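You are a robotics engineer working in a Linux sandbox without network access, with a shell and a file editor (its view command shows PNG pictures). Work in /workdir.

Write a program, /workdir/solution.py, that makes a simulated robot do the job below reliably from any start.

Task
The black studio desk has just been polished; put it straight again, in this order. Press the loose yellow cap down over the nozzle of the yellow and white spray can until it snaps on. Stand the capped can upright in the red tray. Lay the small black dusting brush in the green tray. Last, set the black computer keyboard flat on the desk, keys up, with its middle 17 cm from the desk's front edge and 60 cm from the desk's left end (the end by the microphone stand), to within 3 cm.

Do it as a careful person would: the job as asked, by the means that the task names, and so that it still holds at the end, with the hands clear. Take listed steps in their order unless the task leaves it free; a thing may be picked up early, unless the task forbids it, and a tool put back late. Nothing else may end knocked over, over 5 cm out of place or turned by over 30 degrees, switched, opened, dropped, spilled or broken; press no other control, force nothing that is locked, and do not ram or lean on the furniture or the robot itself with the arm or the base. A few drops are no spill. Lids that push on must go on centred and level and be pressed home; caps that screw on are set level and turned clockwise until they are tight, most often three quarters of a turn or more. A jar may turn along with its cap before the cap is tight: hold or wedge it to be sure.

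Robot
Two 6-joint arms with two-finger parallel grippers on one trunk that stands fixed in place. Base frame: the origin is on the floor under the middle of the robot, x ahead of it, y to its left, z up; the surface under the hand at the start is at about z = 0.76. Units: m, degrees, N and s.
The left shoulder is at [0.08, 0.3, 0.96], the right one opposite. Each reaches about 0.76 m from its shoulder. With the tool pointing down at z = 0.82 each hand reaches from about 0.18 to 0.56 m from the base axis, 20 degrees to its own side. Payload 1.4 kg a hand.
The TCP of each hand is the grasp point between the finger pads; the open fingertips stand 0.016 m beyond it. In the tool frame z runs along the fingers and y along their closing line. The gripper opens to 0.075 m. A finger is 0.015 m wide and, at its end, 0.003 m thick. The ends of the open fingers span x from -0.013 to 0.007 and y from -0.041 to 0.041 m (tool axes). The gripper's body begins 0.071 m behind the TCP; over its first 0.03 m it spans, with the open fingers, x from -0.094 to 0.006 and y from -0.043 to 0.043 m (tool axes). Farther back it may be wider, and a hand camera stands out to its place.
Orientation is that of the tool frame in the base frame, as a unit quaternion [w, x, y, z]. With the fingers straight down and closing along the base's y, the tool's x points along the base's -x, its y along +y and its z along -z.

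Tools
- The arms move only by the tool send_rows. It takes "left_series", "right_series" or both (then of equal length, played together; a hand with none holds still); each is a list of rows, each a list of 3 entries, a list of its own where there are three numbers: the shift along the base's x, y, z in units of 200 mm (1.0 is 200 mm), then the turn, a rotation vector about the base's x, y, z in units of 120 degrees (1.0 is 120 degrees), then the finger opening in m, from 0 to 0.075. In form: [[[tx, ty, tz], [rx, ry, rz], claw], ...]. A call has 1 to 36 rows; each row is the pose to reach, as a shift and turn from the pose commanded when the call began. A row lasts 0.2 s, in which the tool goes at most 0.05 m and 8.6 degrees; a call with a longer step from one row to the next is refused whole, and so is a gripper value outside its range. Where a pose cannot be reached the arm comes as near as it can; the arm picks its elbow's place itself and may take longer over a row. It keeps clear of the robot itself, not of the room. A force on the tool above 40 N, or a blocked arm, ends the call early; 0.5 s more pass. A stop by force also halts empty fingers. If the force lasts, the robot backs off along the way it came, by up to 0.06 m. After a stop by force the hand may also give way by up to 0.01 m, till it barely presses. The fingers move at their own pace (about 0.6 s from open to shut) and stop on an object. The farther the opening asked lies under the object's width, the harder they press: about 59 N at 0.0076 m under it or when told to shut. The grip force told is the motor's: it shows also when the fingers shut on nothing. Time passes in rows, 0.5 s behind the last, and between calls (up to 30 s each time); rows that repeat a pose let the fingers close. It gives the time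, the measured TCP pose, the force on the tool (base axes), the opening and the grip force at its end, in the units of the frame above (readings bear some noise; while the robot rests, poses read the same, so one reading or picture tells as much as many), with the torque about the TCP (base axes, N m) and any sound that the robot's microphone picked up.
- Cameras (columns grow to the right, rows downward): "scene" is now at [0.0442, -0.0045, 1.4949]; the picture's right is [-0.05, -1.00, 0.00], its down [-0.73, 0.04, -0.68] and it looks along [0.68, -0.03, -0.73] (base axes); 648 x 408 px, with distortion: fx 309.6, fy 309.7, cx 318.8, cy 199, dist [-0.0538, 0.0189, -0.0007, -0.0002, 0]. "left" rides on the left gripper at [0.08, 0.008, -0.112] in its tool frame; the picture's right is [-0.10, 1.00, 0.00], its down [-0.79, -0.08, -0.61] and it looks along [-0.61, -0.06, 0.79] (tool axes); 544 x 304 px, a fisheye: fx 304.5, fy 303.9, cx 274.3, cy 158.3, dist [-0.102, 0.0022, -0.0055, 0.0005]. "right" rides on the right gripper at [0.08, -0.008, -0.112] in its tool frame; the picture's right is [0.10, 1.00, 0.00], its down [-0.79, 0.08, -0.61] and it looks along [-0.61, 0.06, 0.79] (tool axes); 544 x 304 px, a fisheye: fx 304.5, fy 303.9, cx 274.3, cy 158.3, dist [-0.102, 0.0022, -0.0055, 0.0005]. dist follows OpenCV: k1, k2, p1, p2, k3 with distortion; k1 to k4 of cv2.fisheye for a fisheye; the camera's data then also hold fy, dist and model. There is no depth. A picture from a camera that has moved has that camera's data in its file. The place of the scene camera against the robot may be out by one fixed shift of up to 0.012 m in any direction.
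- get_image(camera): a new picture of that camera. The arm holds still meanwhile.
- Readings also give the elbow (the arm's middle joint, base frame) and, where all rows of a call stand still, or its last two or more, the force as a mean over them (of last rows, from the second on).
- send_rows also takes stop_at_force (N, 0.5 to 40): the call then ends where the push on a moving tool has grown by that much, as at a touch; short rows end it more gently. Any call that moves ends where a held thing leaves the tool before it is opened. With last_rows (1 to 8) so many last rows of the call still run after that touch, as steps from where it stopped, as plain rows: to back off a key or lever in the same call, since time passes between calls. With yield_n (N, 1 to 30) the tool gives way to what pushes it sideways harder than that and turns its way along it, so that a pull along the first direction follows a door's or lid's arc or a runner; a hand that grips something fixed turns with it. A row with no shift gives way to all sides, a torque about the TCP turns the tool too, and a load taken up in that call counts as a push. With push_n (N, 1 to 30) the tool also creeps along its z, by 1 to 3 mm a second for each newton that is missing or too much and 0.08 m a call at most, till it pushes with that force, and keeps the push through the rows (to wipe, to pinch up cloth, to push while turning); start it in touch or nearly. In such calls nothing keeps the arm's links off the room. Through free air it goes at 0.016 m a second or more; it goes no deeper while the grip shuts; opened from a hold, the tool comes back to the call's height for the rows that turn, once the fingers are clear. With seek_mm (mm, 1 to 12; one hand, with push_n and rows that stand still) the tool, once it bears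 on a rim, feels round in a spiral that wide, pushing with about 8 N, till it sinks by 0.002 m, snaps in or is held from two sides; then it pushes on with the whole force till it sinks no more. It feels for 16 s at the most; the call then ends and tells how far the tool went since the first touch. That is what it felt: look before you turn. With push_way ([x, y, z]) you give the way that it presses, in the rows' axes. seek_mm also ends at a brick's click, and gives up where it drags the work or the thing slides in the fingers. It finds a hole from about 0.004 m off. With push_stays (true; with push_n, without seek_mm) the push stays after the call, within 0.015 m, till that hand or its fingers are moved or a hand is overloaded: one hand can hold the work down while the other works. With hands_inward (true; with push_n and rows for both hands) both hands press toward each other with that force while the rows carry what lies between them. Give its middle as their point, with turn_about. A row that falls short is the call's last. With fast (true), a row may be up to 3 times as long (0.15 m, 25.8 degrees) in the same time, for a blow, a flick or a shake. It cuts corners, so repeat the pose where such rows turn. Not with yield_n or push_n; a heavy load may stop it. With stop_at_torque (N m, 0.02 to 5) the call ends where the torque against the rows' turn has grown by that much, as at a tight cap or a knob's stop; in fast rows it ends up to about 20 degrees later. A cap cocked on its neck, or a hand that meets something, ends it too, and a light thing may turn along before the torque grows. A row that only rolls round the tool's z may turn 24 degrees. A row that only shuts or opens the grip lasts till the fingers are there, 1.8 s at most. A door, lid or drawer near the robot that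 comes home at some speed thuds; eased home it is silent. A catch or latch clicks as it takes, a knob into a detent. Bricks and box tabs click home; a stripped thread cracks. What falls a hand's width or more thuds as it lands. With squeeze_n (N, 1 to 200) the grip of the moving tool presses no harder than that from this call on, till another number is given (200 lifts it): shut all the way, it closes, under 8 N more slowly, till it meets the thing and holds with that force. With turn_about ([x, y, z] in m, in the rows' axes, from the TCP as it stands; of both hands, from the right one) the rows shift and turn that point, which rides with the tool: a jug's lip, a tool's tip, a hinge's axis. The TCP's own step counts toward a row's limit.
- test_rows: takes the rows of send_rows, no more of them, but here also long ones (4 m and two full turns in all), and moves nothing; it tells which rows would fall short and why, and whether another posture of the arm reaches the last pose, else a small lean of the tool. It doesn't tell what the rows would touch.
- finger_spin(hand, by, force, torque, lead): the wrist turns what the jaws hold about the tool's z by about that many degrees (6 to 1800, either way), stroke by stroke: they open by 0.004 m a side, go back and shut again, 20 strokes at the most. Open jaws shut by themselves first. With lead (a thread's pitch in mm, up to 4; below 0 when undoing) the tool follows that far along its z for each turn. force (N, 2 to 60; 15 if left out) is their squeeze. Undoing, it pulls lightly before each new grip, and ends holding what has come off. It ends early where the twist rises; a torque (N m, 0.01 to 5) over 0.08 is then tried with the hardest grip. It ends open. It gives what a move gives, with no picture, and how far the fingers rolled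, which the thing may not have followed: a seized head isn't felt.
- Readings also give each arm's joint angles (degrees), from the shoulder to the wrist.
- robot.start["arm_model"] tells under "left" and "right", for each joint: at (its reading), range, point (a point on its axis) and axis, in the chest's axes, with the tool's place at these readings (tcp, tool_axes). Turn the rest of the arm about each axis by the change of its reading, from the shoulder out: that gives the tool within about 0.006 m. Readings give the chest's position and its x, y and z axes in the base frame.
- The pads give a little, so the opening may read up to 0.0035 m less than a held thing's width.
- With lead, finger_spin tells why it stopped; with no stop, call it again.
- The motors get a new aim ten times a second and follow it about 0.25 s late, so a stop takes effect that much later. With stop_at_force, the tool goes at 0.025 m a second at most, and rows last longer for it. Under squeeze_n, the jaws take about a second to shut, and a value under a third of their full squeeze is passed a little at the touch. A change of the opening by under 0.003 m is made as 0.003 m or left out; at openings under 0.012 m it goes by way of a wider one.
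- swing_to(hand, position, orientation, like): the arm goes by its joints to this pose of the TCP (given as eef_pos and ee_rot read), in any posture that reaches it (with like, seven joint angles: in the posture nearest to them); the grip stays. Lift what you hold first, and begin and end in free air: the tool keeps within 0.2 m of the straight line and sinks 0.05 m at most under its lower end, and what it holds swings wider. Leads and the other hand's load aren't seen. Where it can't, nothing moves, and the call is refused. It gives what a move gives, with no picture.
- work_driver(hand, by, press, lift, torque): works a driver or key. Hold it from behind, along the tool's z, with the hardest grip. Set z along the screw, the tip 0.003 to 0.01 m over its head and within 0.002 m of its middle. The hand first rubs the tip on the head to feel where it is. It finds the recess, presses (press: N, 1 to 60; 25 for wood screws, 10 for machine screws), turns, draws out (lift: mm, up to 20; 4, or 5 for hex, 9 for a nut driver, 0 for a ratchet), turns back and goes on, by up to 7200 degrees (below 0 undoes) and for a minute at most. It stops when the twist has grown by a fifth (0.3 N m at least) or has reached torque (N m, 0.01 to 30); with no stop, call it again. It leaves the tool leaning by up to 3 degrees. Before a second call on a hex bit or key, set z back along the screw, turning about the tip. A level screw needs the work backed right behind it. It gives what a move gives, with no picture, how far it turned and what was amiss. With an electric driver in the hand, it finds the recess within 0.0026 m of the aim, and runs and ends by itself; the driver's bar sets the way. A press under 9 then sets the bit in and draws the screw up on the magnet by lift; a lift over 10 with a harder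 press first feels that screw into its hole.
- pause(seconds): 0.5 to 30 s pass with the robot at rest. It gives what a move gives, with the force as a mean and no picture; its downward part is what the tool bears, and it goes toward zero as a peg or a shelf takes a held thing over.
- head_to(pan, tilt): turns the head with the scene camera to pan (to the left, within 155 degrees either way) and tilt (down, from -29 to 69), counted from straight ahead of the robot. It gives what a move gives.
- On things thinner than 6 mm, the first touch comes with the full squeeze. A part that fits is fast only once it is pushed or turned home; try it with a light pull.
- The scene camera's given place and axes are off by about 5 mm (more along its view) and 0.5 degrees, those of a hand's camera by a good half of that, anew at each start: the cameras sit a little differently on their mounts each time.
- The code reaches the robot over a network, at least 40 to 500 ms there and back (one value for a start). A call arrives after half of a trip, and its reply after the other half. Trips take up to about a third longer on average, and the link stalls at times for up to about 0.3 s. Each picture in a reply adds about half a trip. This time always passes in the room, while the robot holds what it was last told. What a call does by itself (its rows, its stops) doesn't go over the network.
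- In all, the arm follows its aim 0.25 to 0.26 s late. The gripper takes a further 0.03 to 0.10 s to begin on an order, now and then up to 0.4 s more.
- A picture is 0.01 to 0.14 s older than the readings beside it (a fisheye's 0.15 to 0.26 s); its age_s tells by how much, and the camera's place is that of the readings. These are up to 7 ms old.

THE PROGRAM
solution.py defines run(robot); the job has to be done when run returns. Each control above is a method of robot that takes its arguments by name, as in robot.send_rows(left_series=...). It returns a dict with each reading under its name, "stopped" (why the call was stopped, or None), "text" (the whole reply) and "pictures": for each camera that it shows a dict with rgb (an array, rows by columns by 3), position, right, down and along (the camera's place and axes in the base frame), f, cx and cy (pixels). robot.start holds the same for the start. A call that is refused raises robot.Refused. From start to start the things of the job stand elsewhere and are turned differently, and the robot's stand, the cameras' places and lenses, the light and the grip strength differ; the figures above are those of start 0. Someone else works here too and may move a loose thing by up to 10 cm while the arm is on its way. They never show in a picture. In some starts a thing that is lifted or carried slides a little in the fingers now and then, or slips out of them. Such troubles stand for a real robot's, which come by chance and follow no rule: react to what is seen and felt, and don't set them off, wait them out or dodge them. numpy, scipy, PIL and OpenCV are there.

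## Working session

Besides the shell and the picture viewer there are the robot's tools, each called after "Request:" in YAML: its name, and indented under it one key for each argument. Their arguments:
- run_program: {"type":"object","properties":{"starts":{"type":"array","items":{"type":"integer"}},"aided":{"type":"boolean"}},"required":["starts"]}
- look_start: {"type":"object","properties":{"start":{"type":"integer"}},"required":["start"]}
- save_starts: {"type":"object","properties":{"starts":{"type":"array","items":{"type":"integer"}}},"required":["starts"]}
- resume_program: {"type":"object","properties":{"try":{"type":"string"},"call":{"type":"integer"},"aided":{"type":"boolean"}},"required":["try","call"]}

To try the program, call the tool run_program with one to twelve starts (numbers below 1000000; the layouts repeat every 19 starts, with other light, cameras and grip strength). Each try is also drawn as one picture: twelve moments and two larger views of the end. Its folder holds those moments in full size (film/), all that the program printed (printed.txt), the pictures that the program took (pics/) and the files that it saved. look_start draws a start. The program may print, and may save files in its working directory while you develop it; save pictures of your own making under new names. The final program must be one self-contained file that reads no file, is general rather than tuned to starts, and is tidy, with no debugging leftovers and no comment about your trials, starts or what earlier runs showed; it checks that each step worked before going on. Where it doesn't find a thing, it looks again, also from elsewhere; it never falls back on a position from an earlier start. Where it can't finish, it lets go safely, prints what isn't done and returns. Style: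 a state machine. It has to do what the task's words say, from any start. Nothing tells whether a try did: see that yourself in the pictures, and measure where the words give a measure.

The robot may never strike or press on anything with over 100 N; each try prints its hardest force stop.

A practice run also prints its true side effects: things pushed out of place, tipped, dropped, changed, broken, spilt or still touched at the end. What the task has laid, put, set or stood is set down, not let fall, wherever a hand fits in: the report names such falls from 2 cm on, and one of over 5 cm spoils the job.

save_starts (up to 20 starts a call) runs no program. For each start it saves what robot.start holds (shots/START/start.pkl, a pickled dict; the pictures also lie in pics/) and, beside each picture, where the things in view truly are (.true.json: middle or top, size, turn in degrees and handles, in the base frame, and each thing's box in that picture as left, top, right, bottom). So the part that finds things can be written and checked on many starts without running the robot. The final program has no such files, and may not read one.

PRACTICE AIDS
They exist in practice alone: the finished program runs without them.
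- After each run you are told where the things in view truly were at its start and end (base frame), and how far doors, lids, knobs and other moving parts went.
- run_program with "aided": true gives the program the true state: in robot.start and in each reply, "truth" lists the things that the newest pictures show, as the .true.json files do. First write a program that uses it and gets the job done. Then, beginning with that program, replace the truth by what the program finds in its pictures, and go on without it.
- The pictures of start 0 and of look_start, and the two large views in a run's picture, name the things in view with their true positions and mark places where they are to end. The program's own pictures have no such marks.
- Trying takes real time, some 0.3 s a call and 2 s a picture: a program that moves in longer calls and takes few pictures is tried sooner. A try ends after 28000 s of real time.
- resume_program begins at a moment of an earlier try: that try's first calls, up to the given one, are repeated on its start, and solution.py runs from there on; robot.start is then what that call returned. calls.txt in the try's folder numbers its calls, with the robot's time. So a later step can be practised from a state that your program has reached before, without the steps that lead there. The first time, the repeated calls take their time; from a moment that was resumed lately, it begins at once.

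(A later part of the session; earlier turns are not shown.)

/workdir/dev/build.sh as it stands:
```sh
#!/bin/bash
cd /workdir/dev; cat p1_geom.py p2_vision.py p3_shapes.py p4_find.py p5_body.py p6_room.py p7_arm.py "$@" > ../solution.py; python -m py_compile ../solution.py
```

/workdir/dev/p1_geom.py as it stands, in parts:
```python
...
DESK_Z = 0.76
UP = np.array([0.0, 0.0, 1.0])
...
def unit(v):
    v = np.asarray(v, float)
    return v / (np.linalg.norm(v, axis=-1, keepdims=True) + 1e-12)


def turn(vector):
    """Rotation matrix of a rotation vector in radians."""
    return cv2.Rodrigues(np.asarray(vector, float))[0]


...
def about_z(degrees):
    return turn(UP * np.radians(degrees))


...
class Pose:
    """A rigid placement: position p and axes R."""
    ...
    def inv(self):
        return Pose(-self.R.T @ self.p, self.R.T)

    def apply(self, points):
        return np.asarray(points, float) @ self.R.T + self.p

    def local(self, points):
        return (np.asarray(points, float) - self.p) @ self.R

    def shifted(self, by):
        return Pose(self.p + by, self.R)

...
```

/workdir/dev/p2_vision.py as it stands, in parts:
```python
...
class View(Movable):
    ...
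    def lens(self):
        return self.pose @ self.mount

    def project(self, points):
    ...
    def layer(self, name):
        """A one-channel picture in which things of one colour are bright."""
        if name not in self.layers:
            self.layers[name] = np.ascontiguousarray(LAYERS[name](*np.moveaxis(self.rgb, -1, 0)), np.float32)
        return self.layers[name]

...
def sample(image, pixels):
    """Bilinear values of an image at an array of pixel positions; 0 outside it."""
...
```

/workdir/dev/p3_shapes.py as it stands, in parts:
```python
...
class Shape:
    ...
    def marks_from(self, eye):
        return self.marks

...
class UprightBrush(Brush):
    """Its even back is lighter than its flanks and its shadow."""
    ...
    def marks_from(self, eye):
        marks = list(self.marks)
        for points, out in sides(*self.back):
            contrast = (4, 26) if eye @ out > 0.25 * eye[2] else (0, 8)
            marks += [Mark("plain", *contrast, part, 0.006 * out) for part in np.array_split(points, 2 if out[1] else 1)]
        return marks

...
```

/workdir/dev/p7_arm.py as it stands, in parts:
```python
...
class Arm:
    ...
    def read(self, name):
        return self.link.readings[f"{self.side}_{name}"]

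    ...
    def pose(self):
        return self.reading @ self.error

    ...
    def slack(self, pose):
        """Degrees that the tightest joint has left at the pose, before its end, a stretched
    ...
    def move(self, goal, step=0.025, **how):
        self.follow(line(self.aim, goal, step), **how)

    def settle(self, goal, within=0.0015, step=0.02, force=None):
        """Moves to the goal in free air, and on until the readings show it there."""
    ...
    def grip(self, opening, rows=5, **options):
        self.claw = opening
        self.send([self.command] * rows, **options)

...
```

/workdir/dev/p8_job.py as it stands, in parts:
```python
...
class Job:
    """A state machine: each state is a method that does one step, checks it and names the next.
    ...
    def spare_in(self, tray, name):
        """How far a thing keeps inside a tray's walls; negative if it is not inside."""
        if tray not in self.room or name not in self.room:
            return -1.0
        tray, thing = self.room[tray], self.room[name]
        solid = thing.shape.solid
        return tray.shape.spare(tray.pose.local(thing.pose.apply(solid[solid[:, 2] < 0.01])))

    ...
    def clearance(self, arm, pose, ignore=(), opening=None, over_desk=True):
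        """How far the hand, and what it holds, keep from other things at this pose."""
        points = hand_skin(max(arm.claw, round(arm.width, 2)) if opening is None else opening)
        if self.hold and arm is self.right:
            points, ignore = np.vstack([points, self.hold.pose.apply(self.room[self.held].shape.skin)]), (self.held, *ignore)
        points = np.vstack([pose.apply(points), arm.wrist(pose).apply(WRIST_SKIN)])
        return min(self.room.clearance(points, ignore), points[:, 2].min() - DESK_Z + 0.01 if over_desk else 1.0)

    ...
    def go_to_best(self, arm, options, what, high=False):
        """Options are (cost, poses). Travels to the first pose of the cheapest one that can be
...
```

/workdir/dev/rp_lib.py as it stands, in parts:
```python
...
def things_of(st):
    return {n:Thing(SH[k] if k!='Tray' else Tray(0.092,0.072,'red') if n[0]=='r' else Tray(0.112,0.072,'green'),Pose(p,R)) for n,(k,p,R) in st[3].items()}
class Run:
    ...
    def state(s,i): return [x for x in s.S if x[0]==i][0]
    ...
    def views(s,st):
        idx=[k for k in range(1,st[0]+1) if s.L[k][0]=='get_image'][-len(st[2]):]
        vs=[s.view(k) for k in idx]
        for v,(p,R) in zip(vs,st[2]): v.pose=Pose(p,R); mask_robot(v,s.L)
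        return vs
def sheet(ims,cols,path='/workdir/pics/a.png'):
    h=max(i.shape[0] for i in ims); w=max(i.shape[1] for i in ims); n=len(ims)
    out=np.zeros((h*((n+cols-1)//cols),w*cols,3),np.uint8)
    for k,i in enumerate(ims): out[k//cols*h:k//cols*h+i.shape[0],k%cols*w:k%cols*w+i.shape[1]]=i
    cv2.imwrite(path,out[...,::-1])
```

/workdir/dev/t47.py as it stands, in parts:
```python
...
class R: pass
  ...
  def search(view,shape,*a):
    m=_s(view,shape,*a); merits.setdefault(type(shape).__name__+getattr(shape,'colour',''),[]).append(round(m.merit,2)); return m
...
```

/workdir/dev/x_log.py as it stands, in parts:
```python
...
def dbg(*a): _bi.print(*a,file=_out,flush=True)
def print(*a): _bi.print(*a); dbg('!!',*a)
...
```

```bash
cd /workdir/dev && cat > x_roll.py <<'E'


def _skip(self):
    return 'take_brush' if self.spare_in('green tray','brush')<=-0.004 else 'finish'
Job.take_cap=_skip
_lay=Job.lay_brush
def _roll(self):
    arm=self.right
    key=int(abs(self.link.robot.start['right_eef_pos'][0])*1e4+abs(self.link.robot.start['left_eef_pos'][1])*1e4)
    if not hasattr(self,'sign'): self.sign=1 if key%2 else -1
    n=self.visits['lay_brush']
    sh=self.room['brush'].shape
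    dbg('ROLL visit',n,'sign',self.sign,'shape',type(sh).__name__,getattr(sh,'roll',None))
    if n>2: return _lay(self)
    sign=self.sign if n==1 else (1 if sh.roll>0 else -1)
    here=arm.pose@self.hold.pose
    opts=[]
    for dx in np.arange(-0.08,0.081,0.02):
      for dy in np.arange(-0.1,0.101,0.02):
        for dyaw in (0,-25,25,-50,50):
            p=np.r_[here.p[:2]+[dx,dy],DESK_Z]
            loc=self.room['desk'].pose.local(p)
            if loc[0]<0.07: continue
            base=Pose(p+0.026*UP,about_z(here.yaw+dyaw))
            mid=Pose([0,0,0.017])
            g=base@mid@Pose(R=turn([np.radians(58*sign),0,0]))@mid.inv()@self.hold.pose.inv()
            a=base.shifted(0.02*UP)@self.hold.pose.inv()
            if arm.slack(g)>3 and arm.slack(a)>3:
                c=min(self.clearance(arm,q,opening=0.05,over_desk=False) for q in (g,a,g@Pose([0,0,-0.04])))
                if c>0.02 and self.clearance(arm,g,opening=0.05)>0.011: opts.append((np.hypot(dx,dy)+abs(dyaw)*0.001,[a,g]))
    _,poses=self.go_to_best(arm,opts,'roll spot')
    arm.settle(poses[1],0.004)
    arm.grip(0.06,5); self.hold=None; self.room.things.pop('brush')
    arm.move(arm.aim.shifted(0.02*UP)); arm.move(arm.aim@Pose([0,0,-0.03])); arm.move(poses[0].shifted(0.04*UP))
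    return 'survey'
Job.lay_brush=_roll
E
./build.sh p8_job.py x_log.py x_dbg.py x_roll.py; cp -r /workdir/dev/p[1-8]_*.py /tmp/ 2>/dev/null; mkdir -p bak35 && cp p[1-8]_*.py bak35/
```

```text
(no output)
```

Request:
run_program:
  starts: [1,3,10,14]

```text
start 1: the program ran to its end; ended at 189 s after 117 calls; force stops 0; side effects: none; picture: runs/036_start1/film.png
truly, at the start (base frame, m): furniture polish can middle [0.481, -0.136, 0.857], turned 95.0 degrees; reject tray top [0.53, -0.23, 0.763], turned -90.0 degrees; dusting brush middle [0.336, -0.289, 0.777], turned -139.0 degrees; tested tray top [0.48, -0.35, 0.763], turned 0.0 degrees; computer keyboard middle [0.429, 0.331, 0.768], turned -91.0 degrees; studio desk middle [0.71, -0.622, 0.384], turned -90.0 degrees; right shift key middle [0.4, 0.287, 0.784], slid to -0.0 (shut 0.0, open 0.004); menu key middle [0.381, 0.297, 0.784], slid to -0.0 (shut 0.0, open 0.004); slash key middle [0.4, 0.322, 0.784], slid to -0.0 (shut 0.0, open 0.004); quote key middle [0.419, 0.312, 0.784], slid to -0.0 (shut 0.0, open 0.004); function key middle [0.381, 0.32, 0.784], slid to -0.0 (shut 0.0, open 0.004); enter key middle [0.418, 0.282, 0.784], slid to -0.0 (shut 0.0, open 0.004); right control key middle [0.381, 0.273, 0.784], slid to -0.0 (shut 0.0, open 0.004); semicolon key middle [0.419, 0.331, 0.784], slid to -0.0 (shut 0.0, open 0.004); close bracket key middle [0.437, 0.298, 0.784], slid to -0.0 (shut 0.0, open 0.004); period key middle [0.4, 0.341, 0.784], slid to -0.0 (shut 0.0, open 0.004)
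truly, at the end (base frame, m): furniture polish can middle [0.481, -0.136, 0.857], turned 95.0 degrees; reject tray top [0.53, -0.23, 0.763], turned -90.0 degrees; dusting brush middle [0.482, -0.35, 0.78], turned -180.0 degrees; tested tray top [0.48, -0.35, 0.763], turned 0.0 degrees; computer keyboard middle [0.429, 0.331, 0.768], turned -91.0 degrees; studio desk middle [0.71, -0.622, 0.384], turned -90.0 degrees; microfiber cloth middle [0.418, -0.552, 0.763], its own corners [[0.308, -0.459, 0.763], [0.324, -0.656, 0.763], [0.521, -0.641, 0.766], [0.506, -0.445, 0.763]], 100% lying open; tested tray middle [0.48, -0.35, 0.772], turned 0.0 degrees; metronome rod middle [0.56, -0.625, 0.877], turned to 0.0 degrees (shut 0.0, open 22.0); metronome middle [0.599, -0.625, 0.86], turned -90.0 degrees; wireless mouse middle [0.62, -0.4, 0.779], turned -90.0 degrees; control key middle [0.384, 0.53, 0.784], slid to -0.0 (shut 0.0, open 0.004); reject tray middle [0.53, -0.23, 0.772], turned -90.0 degrees; system key middle [0.384, 0.507, 0.784], slid to -0.0 (shut 0.0, open 0.004); alt key middle [0.384, 0.484, 0.784], slid to -0.0 (shut 0.0, open 0.004); shift key middle [0.403, 0.521, 0.784], slid to -0.0 (shut 0.0, open 0.004)
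truly, parts that move: right shift key slides from 0 (shut) to 4 (open) mm: -0 at the start, -0 to -0 on the way, -0 at the end; menu key slides from 0 (shut) to 4 (open) mm: -0 at the start, -0 to -0 on the way, -0 at the end; slash key slides from 0 (shut) to 4 (open) mm: -0 at the start, -0 to -0 on the way, -0 at the end; quote key slides from 0 (shut) to 4 (open) mm: -0 at the start, -0 to -0 on the way, -0 at the end; function key slides from 0 (shut) to 4 (open) mm: -0 at the start, -0 to -0 on the way, -0 at the end; enter key slides from 0 (shut) to 4 (open) mm: -0 at the start, -0 to -0 on the way, -0 at the end; right control key slides from 0 (shut) to 4 (open) mm: -0 at the start, -0 to -0 on the way, -0 at the end; semicolon key slides from 0 (shut) to 4 (open) mm: -0 at the start, -0 to -0 on the way, -0 at the end
Not done: cap not pressed on; can not in the red tray; keyboard not in its place

start 3: the program ran to its end; ended at 82 s after 69 calls; force stops 0; side effects: none; picture: runs/036_start3/film.png
truly, at the start (base frame, m): furniture polish can middle [0.544, -0.053, 0.857], turned 57.0 degrees; reject tray top [0.58, -0.18, 0.763], turned -90.0 degrees; dusting brush middle [0.394, -0.326, 0.777], turned -93.0 degrees; tested tray top [0.53, -0.3, 0.763], turned 0.0 degrees; computer keyboard middle [0.483, 0.425, 0.768], turned -91.0 degrees; studio desk middle [0.76, -0.572, 0.384], turned -90.0 degrees; right key middle [0.434, 0.304, 0.784], slid to -0.0 (shut 0.0, open 0.004); down key middle [0.434, 0.323, 0.784], slid to -0.0 (shut 0.0, open 0.004); keypad zero key middle [0.433, 0.271, 0.784], slid to -0.0 (shut 0.0, open 0.004); left key middle [0.434, 0.342, 0.784], slid to -0.0 (shut 0.0, open 0.004);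 keypad one key middle [0.452, 0.28, 0.784], slid to -0.0 (shut 0.0, open 0.004); up key middle [0.453, 0.323, 0.784], slid to -0.0 (shut 0.0, open 0.004); keypad two key middle [0.452, 0.262, 0.784], slid to -0.0 (shut 0.0, open 0.004); keypad period key middle [0.433, 0.243, 0.784], slid to -0.0 (shut 0.0, open 0.004); keypad four key middle [0.471, 0.28, 0.784], slid to -0.0 (shut 0.0, open 0.004); right control key middle [0.435, 0.367, 0.784], slid to -0.0 (shut 0.0, open 0.004)
truly, at the end (base frame, m): furniture polish can middle [0.544, -0.053, 0.857], turned 57.0 degrees; reject tray top [0.58, -0.18, 0.763], turned -90.0 degrees; dusting brush middle [0.53, -0.299, 0.78], turned 1.0 degrees; tested tray top [0.53, -0.3, 0.763], turned 0.0 degrees; computer keyboard middle [0.483, 0.425, 0.768], turned -91.0 degrees; studio desk middle [0.76, -0.572, 0.384], turned -90.0 degrees; microfiber cloth middle [0.468, -0.502, 0.763], its own corners [[0.358, -0.409, 0.763], [0.374, -0.606, 0.763], [0.571, -0.591, 0.766], [0.556, -0.395, 0.763]], 100% lying open; tested tray middle [0.53, -0.3, 0.772], turned 0.0 degrees; metronome middle [0.649, -0.575, 0.86], turned -90.0 degrees; wireless mouse middle [0.67, -0.35, 0.779], turned -90.0 degrees; alt key middle [0.438, 0.578, 0.784], slid to -0.0 (shut 0.0, open 0.004); system key middle [0.438, 0.601, 0.784], slid to -0.0 (shut 0.0, open 0.004); space bar middle [0.437, 0.507, 0.784], slid to -0.0 (shut 0.0, open 0.004); reject tray middle [0.58, -0.18, 0.772], turned -90.0 degrees; control key middle [0.438, 0.624, 0.784], slid to -0.0 (shut 0.0, open 0.004)
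truly, parts that move: right key slides from 0 (shut) to 4 (open) mm: -0 at the start, -0 to -0 on the way, -0 at the end; down key slides from 0 (shut) to 4 (open) mm: -0 at the start, -0 to -0 on the way, -0 at the end; keypad zero key slides from 0 (shut) to 4 (open) mm: -0 at the start, -0 to -0 on the way, -0 at the end; left key slides from 0 (shut) to 4 (open) mm: -0 at the start, -0 to -0 on the way, -0 at the end; keypad one key slides from 0 (shut) to 4 (open) mm: -0 at the start, -0 to -0 on the way, -0 at the end; up key slides from 0 (shut) to 4 (open) mm: -0 at the start, -0 to -0 on the way, -0 at the end; keypad two key slides from 0 (shut) to 4 (open) mm: -0 at the start, -0 to -0 on the way, -0 at the end; keypad period key slides from 0 (shut) to 4 (open) mm: -0 at the start, -0 to -0 on the way, -0 at the end
lay_brush: no clear way to roll spot
lay_brush: no clear way to roll spot
Not done: cap not pressed on; can not in the red tray; keyboard not in its place

start 10: the program ran to its end; ended at 125 s after 95 calls; force stops 0; side effects: none; picture: runs/036_start10/film.png
truly, at the start (base frame, m): furniture polish can middle [0.433, -0.151, 0.857], turned -131.0 degrees; reject tray top [0.53, -0.18, 0.763], turned -90.0 degrees; dusting brush middle [0.352, -0.282, 0.777], turned -157.0 degrees; tested tray top [0.48, -0.3, 0.763], turned 0.0 degrees; computer keyboard middle [0.355, 0.22, 0.768], turned -91.0 degrees; studio desk middle [0.71, -0.572, 0.384], turned -90.0 degrees; f five key middle [0.408, 0.299, 0.784], slid to -0.0 (shut 0.0, open 0.004); six key middle [0.384, 0.308, 0.784], slid to -0.0 (shut 0.0, open 0.004); seven key middle [0.383, 0.29, 0.784], slid to -0.0 (shut 0.0, open 0.004); f six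 key middle [0.408, 0.28, 0.784], slid to -0.0 (shut 0.0, open 0.004); f four key middle [0.408, 0.327, 0.784], slid to -0.0 (shut 0.0, open 0.004); five key middle [0.384, 0.327, 0.784], slid to -0.0 (shut 0.0, open 0.004); eight key middle [0.383, 0.271, 0.784], slid to -0.0 (shut 0.0, open 0.004); y key middle [0.365, 0.299, 0.784], slid to -0.0 (shut 0.0, open 0.004); t key middle [0.365, 0.318, 0.784], slid to -0.0 (shut 0.0, open 0.004); u key middle [0.364, 0.281, 0.784], slid to -0.0 (shut 0.0, open 0.004)
truly, at the end (base frame, m): furniture polish can middle [0.433, -0.151, 0.857], turned -131.0 degrees; reject tray top [0.53, -0.18, 0.763], turned -90.0 degrees; dusting brush middle [0.481, -0.297, 0.78], turned -178.0 degrees; tested tray top [0.48, -0.3, 0.763], turned 0.0 degrees; computer keyboard middle [0.355, 0.22, 0.768], turned -91.0 degrees; studio desk middle [0.71, -0.572, 0.384], turned -90.0 degrees; microfiber cloth middle [0.418, -0.502, 0.763], its own corners [[0.308, -0.409, 0.763], [0.324, -0.605, 0.763], [0.521, -0.591, 0.766], [0.506, -0.395, 0.763]], 100% lying open; metronome weight middle [0.56, -0.575, 0.902], slid to 0.04 (shut 0.0, open 0.075); metronome rod middle [0.56, -0.575, 0.877], turned to 0.0 degrees (shut 0.0, open 22.0); tested tray middle [0.48, -0.3, 0.772], turned 0.0 degrees; control key middle [0.31, 0.419, 0.784], slid to -0.0 (shut 0.0, open 0.004); metronome middle [0.599, -0.575, 0.86], turned -90.0 degrees; system key middle [0.31, 0.396, 0.784], slid to -0.0 (shut 0.0, open 0.004); shift key middle [0.329, 0.41, 0.784], slid to -0.0 (shut 0.0, open 0.004); alt key middle [0.31, 0.373, 0.784], slid to -0.0 (shut 0.0, open 0.004); caps key middle [0.348, 0.414, 0.784], slid to -0.0 (shut 0.0, open 0.004)
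truly, parts that move: f five key slides from 0 (shut) to 4 (open) mm: -0 at the start, -0 to -0 on the way, -0 at the end; six key slides from 0 (shut) to 4 (open) mm: -0 at the start, -0 to -0 on the way, -0 at the end; seven key slides from 0 (shut) to 4 (open) mm: -0 at the start, -0 to -0 on the way, -0 at the end; f six key slides from 0 (shut) to 4 (open) mm: -0 at the start, -0 to -0 on the way, -0 at the end; f four key slides from 0 (shut) to 4 (open) mm: -0 at the start, -0 to -0 on the way, -0 at the end; five key slides from 0 (shut) to 4 (open) mm: -0 at the start, -0 to -0 on the way, -0 at the end; eight key slides from 0 (shut) to 4 (open) mm: -0 at the start, -0 to -0 on the way, -0 at the end; y key slides from 0 (shut) to 4 (open) mm: -0 at the start, -0 to -0 on the way, -0 at the end
lay_brush: no clear way to roll spot
Not done: cap not pressed on; can not in the red tray; keyboard not in its place

start 14: the program ran to its end; ended at 390 s after 236 calls; force stops 0; side effects: none; picture: runs/036_start14/film.png
truly, at the start (base frame, m): furniture polish can middle [0.493, -0.048, 0.857], turned 85.0 degrees; reject tray top [0.53, -0.18, 0.763], turned -90.0 degrees; dusting brush middle [0.339, -0.297, 0.777], turned 37.0 degrees; tested tray top [0.48, -0.3, 0.763], turned 0.0 degrees; computer keyboard middle [0.368, 0.332, 0.768], turned -91.0 degrees; studio desk middle [0.71, -0.572, 0.384], turned -90.0 degrees; equals key middle [0.395, 0.308, 0.784], slid to -0.0 (shut 0.0, open 0.004); backspace key middle [0.395, 0.28, 0.784], slid to -0.0 (shut 0.0, open 0.004); close bracket key middle [0.376, 0.299, 0.784], slid to -0.0 (shut 0.0, open 0.004); f ten key middle [0.42, 0.308, 0.784], slid to -0.0 (shut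 0.0, open 0.004); f eleven key middle [0.419, 0.289, 0.784], slid to -0.0 (shut 0.0, open 0.004); minus key middle [0.395, 0.327, 0.784], slid to -0.0 (shut 0.0, open 0.004); open bracket key middle [0.376, 0.318, 0.784], slid to -0.0 (shut 0.0, open 0.004); backslash key middle [0.376, 0.276, 0.784], slid to -0.0 (shut 0.0, open 0.004); f nine key middle [0.42, 0.327, 0.784], slid to -0.0 (shut 0.0, open 0.004); f twelve key middle [0.419, 0.271, 0.784], slid to -0.0 (shut 0.0, open 0.004)
truly, at the end (base frame, m): furniture polish can middle [0.493, -0.048, 0.857], turned 85.0 degrees; reject tray top [0.53, -0.18, 0.763], turned -90.0 degrees; dusting brush middle [0.482, -0.299, 0.78], turned 2.0 degrees; tested tray top [0.48, -0.3, 0.763], turned 0.0 degrees; computer keyboard middle [0.368, 0.332, 0.768], turned -91.0 degrees; studio desk middle [0.71, -0.572, 0.384], turned -90.0 degrees; microfiber cloth middle [0.418, -0.502, 0.763], its own corners [[0.308, -0.409, 0.763], [0.324, -0.606, 0.763], [0.521, -0.591, 0.766], [0.506, -0.395, 0.763]], 100% lying open; metronome weight middle [0.56, -0.575, 0.902], slid to 0.04 (shut 0.0, open 0.075); metronome rod middle [0.56, -0.575, 0.877], turned to 0.0 degrees (shut 0.0, open 22.0); tested tray middle [0.48, -0.3, 0.772], turned 0.0 degrees; metronome middle [0.599, -0.575, 0.86], turned -90.0 degrees; control key middle [0.323, 0.531, 0.784], slid to -0.0 (shut 0.0, open 0.004); system key middle [0.323, 0.508, 0.784], slid to -0.0 (shut 0.0, open 0.004); alt key middle [0.323, 0.485, 0.784], slid to -0.0 (shut 0.0, open 0.004); shift key middle [0.342, 0.522, 0.784], slid to -0.0 (shut 0.0, open 0.004); z key middle [0.341, 0.491, 0.784], slid to -0.0 (shut 0.0, open 0.004)
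truly, parts that move: equals key slides from 0 (shut) to 4 (open) mm: -0 at the start, -0 to -0 on the way, -0 at the end; backspace key slides from 0 (shut) to 4 (open) mm: -0 at the start, -0 to -0 on the way, -0 at the end; close bracket key slides from 0 (shut) to 4 (open) mm: -0 at the start, -0 to -0 on the way, -0 at the end; f ten key slides from 0 (shut) to 4 (open) mm: -0 at the start, -0 to -0 on the way, -0 at the end; f eleven key slides from 0 (shut) to 4 (open) mm: -0 at the start, -0 to -0 on the way, -0 at the end; minus key slides from 0 (shut) to 4 (open) mm: -0 at the start, -0 to -0 on the way, -0 at the end; open bracket key slides from 0 (shut) to 4 (open) mm: -0 at the start, -0 to -0 on the way, -0 at the end; backslash key slides from 0 (shut) to 4 (open) mm: -0 at the start, -0 to -0 on the way, -0 at the end
take_brush: the brush is not where it should be
take_brush: the brush is not where it should be
take_brush: the brush is not where it should be
take_brush: no clear way to the brush
Not done: cap not pressed on; can not in the red tray; keyboard not in its place
```

```bash
cd /workdir/dev; for s in 1 10 14; do echo "--- $s"; grep -E '^==|!!|ROLL|   S |\*\*' /workdir/runs/036_start$s/log.txt | sed -E "s/.*('brush': \([^)]*\)).*/   S \1/" | cut -c1-120 | tr '\n' '|' | sed 's/== //g'; echo; done
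```

```text
--- 1
survey 3 t 3.7|   S 'brush': (333, -286, 41)|take_brush 16 t 23.2|ROLL visit 1 sign 1 shape UprightBrush 0|survey 40 t 63.0|   S 'brush': (368, -195, 40)|take_brush 49 t 78.0|ROLL visit 2 sign 1 shape UprightBrush 0|survey 73 t 120.1|   S 'brush': (391, -265, 38)|take_brush 79 t 130.1|ROLL visit 3 sign 1 shape UprightBrush 0|lay_brush 95 t 153.5|survey 112 t 178.1|   S 'brush': (487, -347, 0)|finish 118 t 188.4|!! Not done: cap not pressed on; can not in the red tray; keyboard not in its place|
--- 10
survey 3 t 3.3|   S 'brush': (351, -285, 23)|take_brush 16 t 20.1|ROLL visit 1 sign -1 shape UprightBrush 0|!! lay_brush: no clear way to roll spot|back_off 32 t 37.4|survey 33 t 41.6|   S 'brush': (321, -448, -30)|ROLL visit 2 sign -1 shape UprightBrush 0|survey 46 t 64.8|   S 'brush': (353, -462, -32)|take_brush 55 t 76.2|ROLL visit 3 sign -1 shape UprightBrush 0|lay_brush 73 t 97.6|survey 90 t 116.1|   S 'brush': (481, -299, 0)|finish 96 t 124.9|!! Not done: cap not pressed on; can not in the red tray; keyboard not in its place|
--- 14
survey 3 t 3.5|   S 'brush': (337, -298, 36)|take_brush 16 t 22.0|ROLL visit 1 sign 1 shape UprightBrush 0|survey 39 t 59.6|   S 'brush': (385, -358, -17)|take_brush 48 t 71.7|ROLL visit 2 sign 1 shape UprightBrush 0|survey 72 t 111.7|   S 'brush': (614, -134, 18)|take_brush 93 t 140.7|!! take_brush: the brush is not where it should be|back_off 99 t 155.3|survey 99 t 155.3|   S 'brush': (615, -143, 18)|take_brush 120 t 187.4|!! take_brush: the brush is not where it should be|back_off 126 t 203.4|survey 126 t 203.4|   S 'brush': (602, -97, 82)|take_brush 147 t 236.6|!! take_brush: the brush is not where it should be|back_off 153 t 253.6|survey 153 t 253.6|   S 'brush': (615, -96, -22)|take_brush 174 t 288.1|!! take_brush: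 no clear way to the brush|back_off 175 t 295.6|survey 175 t 295.6|   S 'brush': (402, -413, 14)|take_brush 196 t 327.9|ROLL visit 3 sign 1 shape UprightBrush 0|lay_brush 212 t 354.9|survey 231 t 379.0|   S 'brush': (479, -297, 3)|finish 237 t 388.9|!! Not done: cap not pressed on; can not in the red tray; keyboard not in its place|
```

```bash
cd /workdir/dev && cat rp_lib.py | head -70; cat t84.py; grep -n -A14 'ROLL visit 2' /workdir/runs/036_start14/log.txt | cut -c1-200
```

```text
from lib import *
SH={'Can':Can(),'CappedCan':CappedCan(),'Cap':Cap(),'Brush':UprightBrush(),'UprightBrush':UprightBrush(),'Tufts':Tufts(),'Brush90':Brush(90),'Brush-90':Brush(-90),'Brush180':Brush(180),'Keyboard':Keyboard(),'Desk':Desk()}
def things_of(st):
    return {n:Thing(SH[k] if k!='Tray' else Tray(0.092,0.072,'red') if n[0]=='r' else Tray(0.112,0.072,'green'),Pose(p,R)) for n,(k,p,R) in st[3].items()}
class Run:
    def __init__(s,run):
        s.d=glob.glob(f'/workdir/runs/{run}*')[0]; s.L=pickle.load(open(s.d+'/log.pkl','rb')); s.S=pickle.load(open(s.d+'/state.pkl','rb'))
    def state(s,i): return [x for x in s.S if x[0]==i][0]
    def reading(s,i): return next(r for t,r in s.L[i::-1] if 'left_eef_pos' in r)
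    def view(s,i):
        (c,p),=s.L[i][1]['pictures'].items(); st=s.L[0][1]
        v=View(p,Pose() if c=='scene' else tool_of(st,c).inv()@lens_pose(st['pictures'][c])); v.name=c; v.reading=s.reading(i); return v
    def views(s,st):
        idx=[k for k in range(1,st[0]+1) if s.L[k][0]=='get_image'][-len(st[2]):]
        vs=[s.view(k) for k in idx]
        for v,(p,R) in zip(vs,st[2]): v.pose=Pose(p,R); mask_robot(v,s.L)
        return vs
def sheet(ims,cols,path='/workdir/pics/a.png'):
    h=max(i.shape[0] for i in ims); w=max(i.shape[1] for i in ims); n=len(ims)
    out=np.zeros((h*((n+cols-1)//cols),w*cols,3),np.uint8)
    for k,i in enumerate(ims): out[k//cols*h:k//cols*h+i.shape[0],k%cols*w:k%cols*w+i.shape[1]]=i
    cv2.imwrite(path,out[...,::-1])
from rp_lib import *
import time
VAR=[UprightBrush(),Tufts()]
def matches(v,T,mid):
    mask=v.free.copy()
    for n,o in T.items():
        if n!='brush':
            for part in o.shape.parts: v.paint_hull(mask,o.pose.apply(part),0,1)
    out=[]
    for sh in VAR:
        t=time.time(); m=search(v,sh,mask,mid.p,(0.165,0.32),np.arange(-90,90,sh.yaw_step)); m.t=time.time()-t; out.append(m)
    return out
def fmt(ms): return ' | '.join(f"{m.merit:.2f} {m.pose.p[0]*1e3:.0f},{m.pose.p[1]*1e3:.0f},{m.pose.yaw:.0f} {m.t:.1f}s" for m in ms)
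if __name__=='__main__':
  for a in sys.argv[1:]:
    run,i=a.split(':'); R=Run(run); st=R.state(int(i)); T=things_of(st); mid=T['desk'].pose@Pose([0.18,-1.03,0])
    for v in R.views(st): print(a,v.name,fmt(matches(v,T,mid)),flush=True)
38:ROLL visit 2 sign 1 shape UprightBrush 0
39-  66 r [ 386 -401  831] miss [ 0.3  1.3  0.5 -0.2 -0.   0.4] w27.5
40-  67 r [ 385 -392  804] miss [-0.2 -0.7  1.7 -0.5 -0.3 -0.3] w27.5
41-  69 r [ 387 -393  829] miss [-1.8  0.5 -3.   0.2  0.7  0. ] w59.7
42-  70 r [ 368 -373  841] miss [-0.2  0.2 -1.1 -0.   0.  -0.2] w59.7
43-  71 r [ 384 -399  869] miss [ 1.7 -0.4  2.4  0.  -0.6  0.3] w59.7
44-== survey 72 t 111.7
45-  73 r [ 321 -449 1004] miss [-0.9 -0.5 -3.6  0.3  0.5 -0.3] w59.7
46-  80 r [ 306 -170 1019] miss [ 1.2  1.5  0.9  0.2 -0.3  0.5] w74.6
47-   L 82 err [ 2.2 -0.1 -2.7  1.7  1.   0.1]  can [492 -50 760] 1.0/1.0 cap [400 -51 760] 1.0/1.0 red [ 532 -182  760] 1.0/0.8 gre [ 479 -301  760] 1.0/1.0 bru [624 -47 760] 0.8/0.6 
48-  85 r [ 339 -276 1021] miss [-0.1  0.9 -0.7  0.1 -0.1 -0.2] w74.6
49-   L 87 err [ 4.7  0.8 -3.3  1.2  0.5  0. ]  can [492 -50 760] 1.0/1.0 cap [400 -51 760] 1.0/1.0 red [ 531 -182  760] 1.0/1.0 gre [ 480 -301  760] 1.0/1.0 bru [625 -41 760] 0.8/0.0 
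50-  90 r [ 246  -89 1017] miss [ 1.  -2.7  3.3  0.3 -0.4 -0. ] w74.6
51-   L 92 err [ 5.   0.2 -1.6  2.2  0.8  0.1]  can [493 -50 760] 0.0/1.0 cap [400 -51 760] 0.0/1.0 red [ 531 -181  760] 0.0/0.8 gre [ 479 -301  760] 0.0/1.0 bru? [ 614 -134  760] 0.0/0.5 
52-   S {'keyboard': (364, 330, -1), 'desk': (297, 851, 0), 'can': (493, -50, 171), 'cap': (400, -51, 166), 'red tray': (531, -181, -89), 'green tray': (479, -301, 0), 'brush': (614, -134, 18)} off [ 
```

```bash
cd /workdir/dev && cat > t88.py <<'E'
from rp_lib import *
R=Run(sys.argv[1]); ims=[]
c=np.array([float(x) for x in sys.argv[2].split(',')]+[0.775])
for i in map(int,sys.argv[3:]):
    st=R.state(i)
    for v in R.views(st):
        u=v.project(c); im=v.rgb.astype(np.uint8)
        h=45; x0,y0=int(u[0])-h,int(u[1])-h
        pad=cv2.copyMakeBorder(im,400,400,400,400,cv2.BORDER_CONSTANT)
        if not(-300<x0<900 and -300<y0<600): continue
        ims.append(cv2.resize(pad[y0+400:y0+400+2*h,x0+400:x0+400+2*h],None,fx=3,fy=3,interpolation=cv2.INTER_CUBIC))
sheet(ims,4)
E
python t88.py 036_start14 0.40,-0.41 82 87 92 $(grep '   L' /workdir/runs/036_start14/log.txt | awk '$2>176 && $2<203{print $2}'); grep '   L' /workdir/runs/036_start14/log.txt | awk '$2>176 && $2<212' | cut -c1-15,150-260
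```

```text
   L 185 err [ .0/1.0 bru [623 -43 760] 0.9/0.6 
   L 190 err [ .9/1.0 bru [622 -42 760] 1.0/0.0 
   L 195 err [ .0/1.0 
   L 200 err [ .9/0.3 bru [ 404 -411  760] 0.8/0.8 
   L 204 err [ .0/0.5 bru [ 407 -410  760] 0.7/0.9 
   L 207 err [ .0/0.5 bru [ 408 -410  760] 0.7/1.0 
   L 211 err [ .9/0.5 bru [ 406 -414  807] 0.8/0.9 tilt 0.6 inhand [12.  -2.6 19.1]
```

View /workdir/pics/a.png

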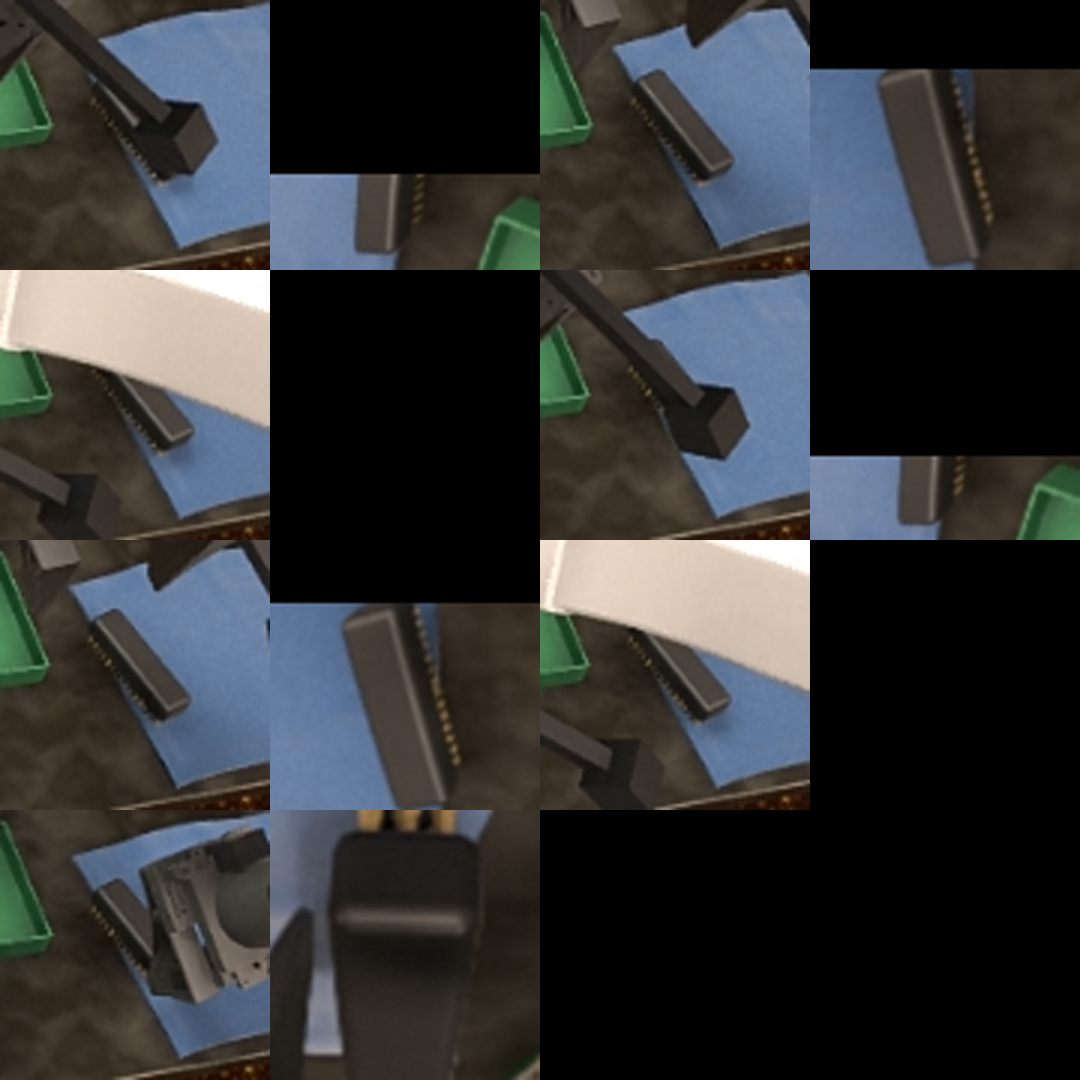

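```bash
cd /workdir/dev && cat > t89.py <<'E'
from rp_lib import *
R=Run(sys.argv[1]); c=np.array([float(x) for x in sys.argv[2].split(',')]+[0.76]); sh=UprightBrush()
def marks(v,pose):
    out=[]
    for m in sh.marks_from(pose.local(v.lens.p)):
        a=sample(v.layer(m.layer),v.project(pose.apply(m.points)))
        if m.against is not None: a=a-sample(v.layer(m.layer),v.project(pose.apply(m.against)))
        out.append(f"{m.layer[:3]} {np.clip((a-m.none)/(m.full-m.none),0,1).mean():.2f}({a.mean():.0f})")
    return ' '.join(out)
for i in map(int,sys.argv[3:]):
    st=R.state(i); T=things_of(st)
    for v in R.views(st):
        m=search(v,sh,v.free,c,0.025,np.arange(-90,90,4.0))
        g=search(v,sh,v.free,(T['desk'].pose@Pose([0.18,-1.03,0])).p,(0.165,0.32),np.arange(-90,90,4.0))
        print(i,v.name,f"{m.merit:.2f} {m.likeness:.2f} {m.in_sight:.2f}",(m.pose.p*1000).round(),round(m.pose.yaw),marks(v,m.pose),'| best',f"{g.merit:.2f}",(g.pose.p[:2]*1000).round())
print(T['desk'].pose.local(c))
E
python t89.py 036_start14 0.405,-0.41 87 92 190 195
```

```text
87 scene 0.63 0.63 1.00 [ 399. -418.  760.] 10 col 1.00(29) sha 1.00(260) rou 0.86(1) pla 0.49(13) pla 0.24(2) pla 0.47(5) pla 1.00(20) pla 0.89(41) pla 0.00(-15) | best 0.76 [ 609. -339.]
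87 right 0.81 0.81 0.67 [ 379. -420.  760.] 14 col 1.00(26) sha 1.00(169) rou 0.93(0) pla 0.00(0) pla 0.03(-0) pla 0.60(11) pla 0.83(11) pla 0.40(20) pla 1.00(47) | best 0.83 [ 384. -419.]
92 scene 0.43 0.71 0.00 [ 379. -436.  760.] -90 col 0.99(44) sha 0.67(272) rou 0.29(5) pla 0.67(16) pla 0.01(-2) pla 0.03(-7) pla 0.31(8) pla 0.08(-3) pla 0.00(-6) | best 0.77 [ 334. -145.]
92 right 0.43 0.71 0.00 [ 379. -436.  760.] -90 col 1.00(0) sha 1.00(0) rou 1.00(0) pla 0.00(0) pla 0.00(0) pla 0.00(0) pla 0.00(0) pla 0.00(0) pla 0.00(0) | best 0.82 [408. 137.]
190 scene 0.72 0.72 1.00 [ 399. -414.  760.] 10 col 1.00(33) sha 1.00(262) rou 0.86(1) pla 0.66(18) pla 0.22(2) pla 0.38(-3) pla 1.00(19) pla 1.00(53) pla 0.11(-5) | best 0.77 [ 553. -351.]
190 right 0.84 0.84 0.89 [ 405. -412.  760.] 14 col 1.00(38) sha 1.00(258) rou 0.99(0) pla 1.00(154) pla 0.32(-0) pla 0.99(14) pla 1.00(10) pla 1.00(48) pla 1.00(35) | best 0.86 [ 402. -413.]
195 scene 0.43 0.71 0.00 [ 379. -436.  760.] -90 col 0.73(43) sha 0.73(267) rou 0.43(4) pla 0.15(-8) pla 0.00(-5) pla 0.20(0) pla 0.11(4) pla 0.18(-2) pla 0.01(-13) | best 0.79 [639.  29.]
195 right 0.43 0.71 0.00 [ 379. -436.  760.] -90 col 1.00(0) sha 1.00(0) rou 1.00(0) pla 0.00(0) pla 0.00(0) pla 0.00(0) pla 0.00(0) pla 0.00(0) pla 0.00(0) | best 0.86 [404. 139.]
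[ 0.1084 -1.2611  0.    ]
```

```bash
cd /workdir/dev && python - <<'E'
s=open('x_roll.py').read()
s=s.replace("arm.move(arm.aim.shifted(0.02*UP)); arm.move(arm.aim@Pose([0,0,-0.03])); arm.move(poses[0].shifted(0.04*UP))",
"back=unit(-arm.aim.R[:,2]*[1,1,0]); arm.move(arm.aim.shifted(0.045*back)); arm.move(arm.aim.shifted(0.03*UP)); arm.move(poses[0].shifted(0.05*UP))")
s=s.replace("if loc[0]<0.07: continue","if loc[0]<0.07 or loc[1]<-1.17: continue")
s=s.replace("if arm.slack(g)>3 and arm.slack(a)>3:","b=g.shifted(0.045*unit(-g.R[:,2]*[1,1,0]))\n            if arm.slack(g)>3 and arm.slack(a)>3 and arm.slack(b)>2:")
s=s.replace("for q in (g,a,g@Pose([0,0,-0.04]))","for q in (g,a,b)")
s=s.replace("for dyaw in (0,-25,25,-50,50):","for dyaw in (0,-30,30,-60,60,-90,90):")
s=s.replace("np.arange(-0.08,0.081,0.02)","np.arange(-0.09,0.091,0.03)").replace("np.arange(-0.1,0.101,0.02)","np.arange(-0.12,0.121,0.03)")
open('x_roll.py','w').write(s)
E
./build.sh p8_job.py x_log.py x_dbg.py x_roll.py
```

```text
(no output)
```

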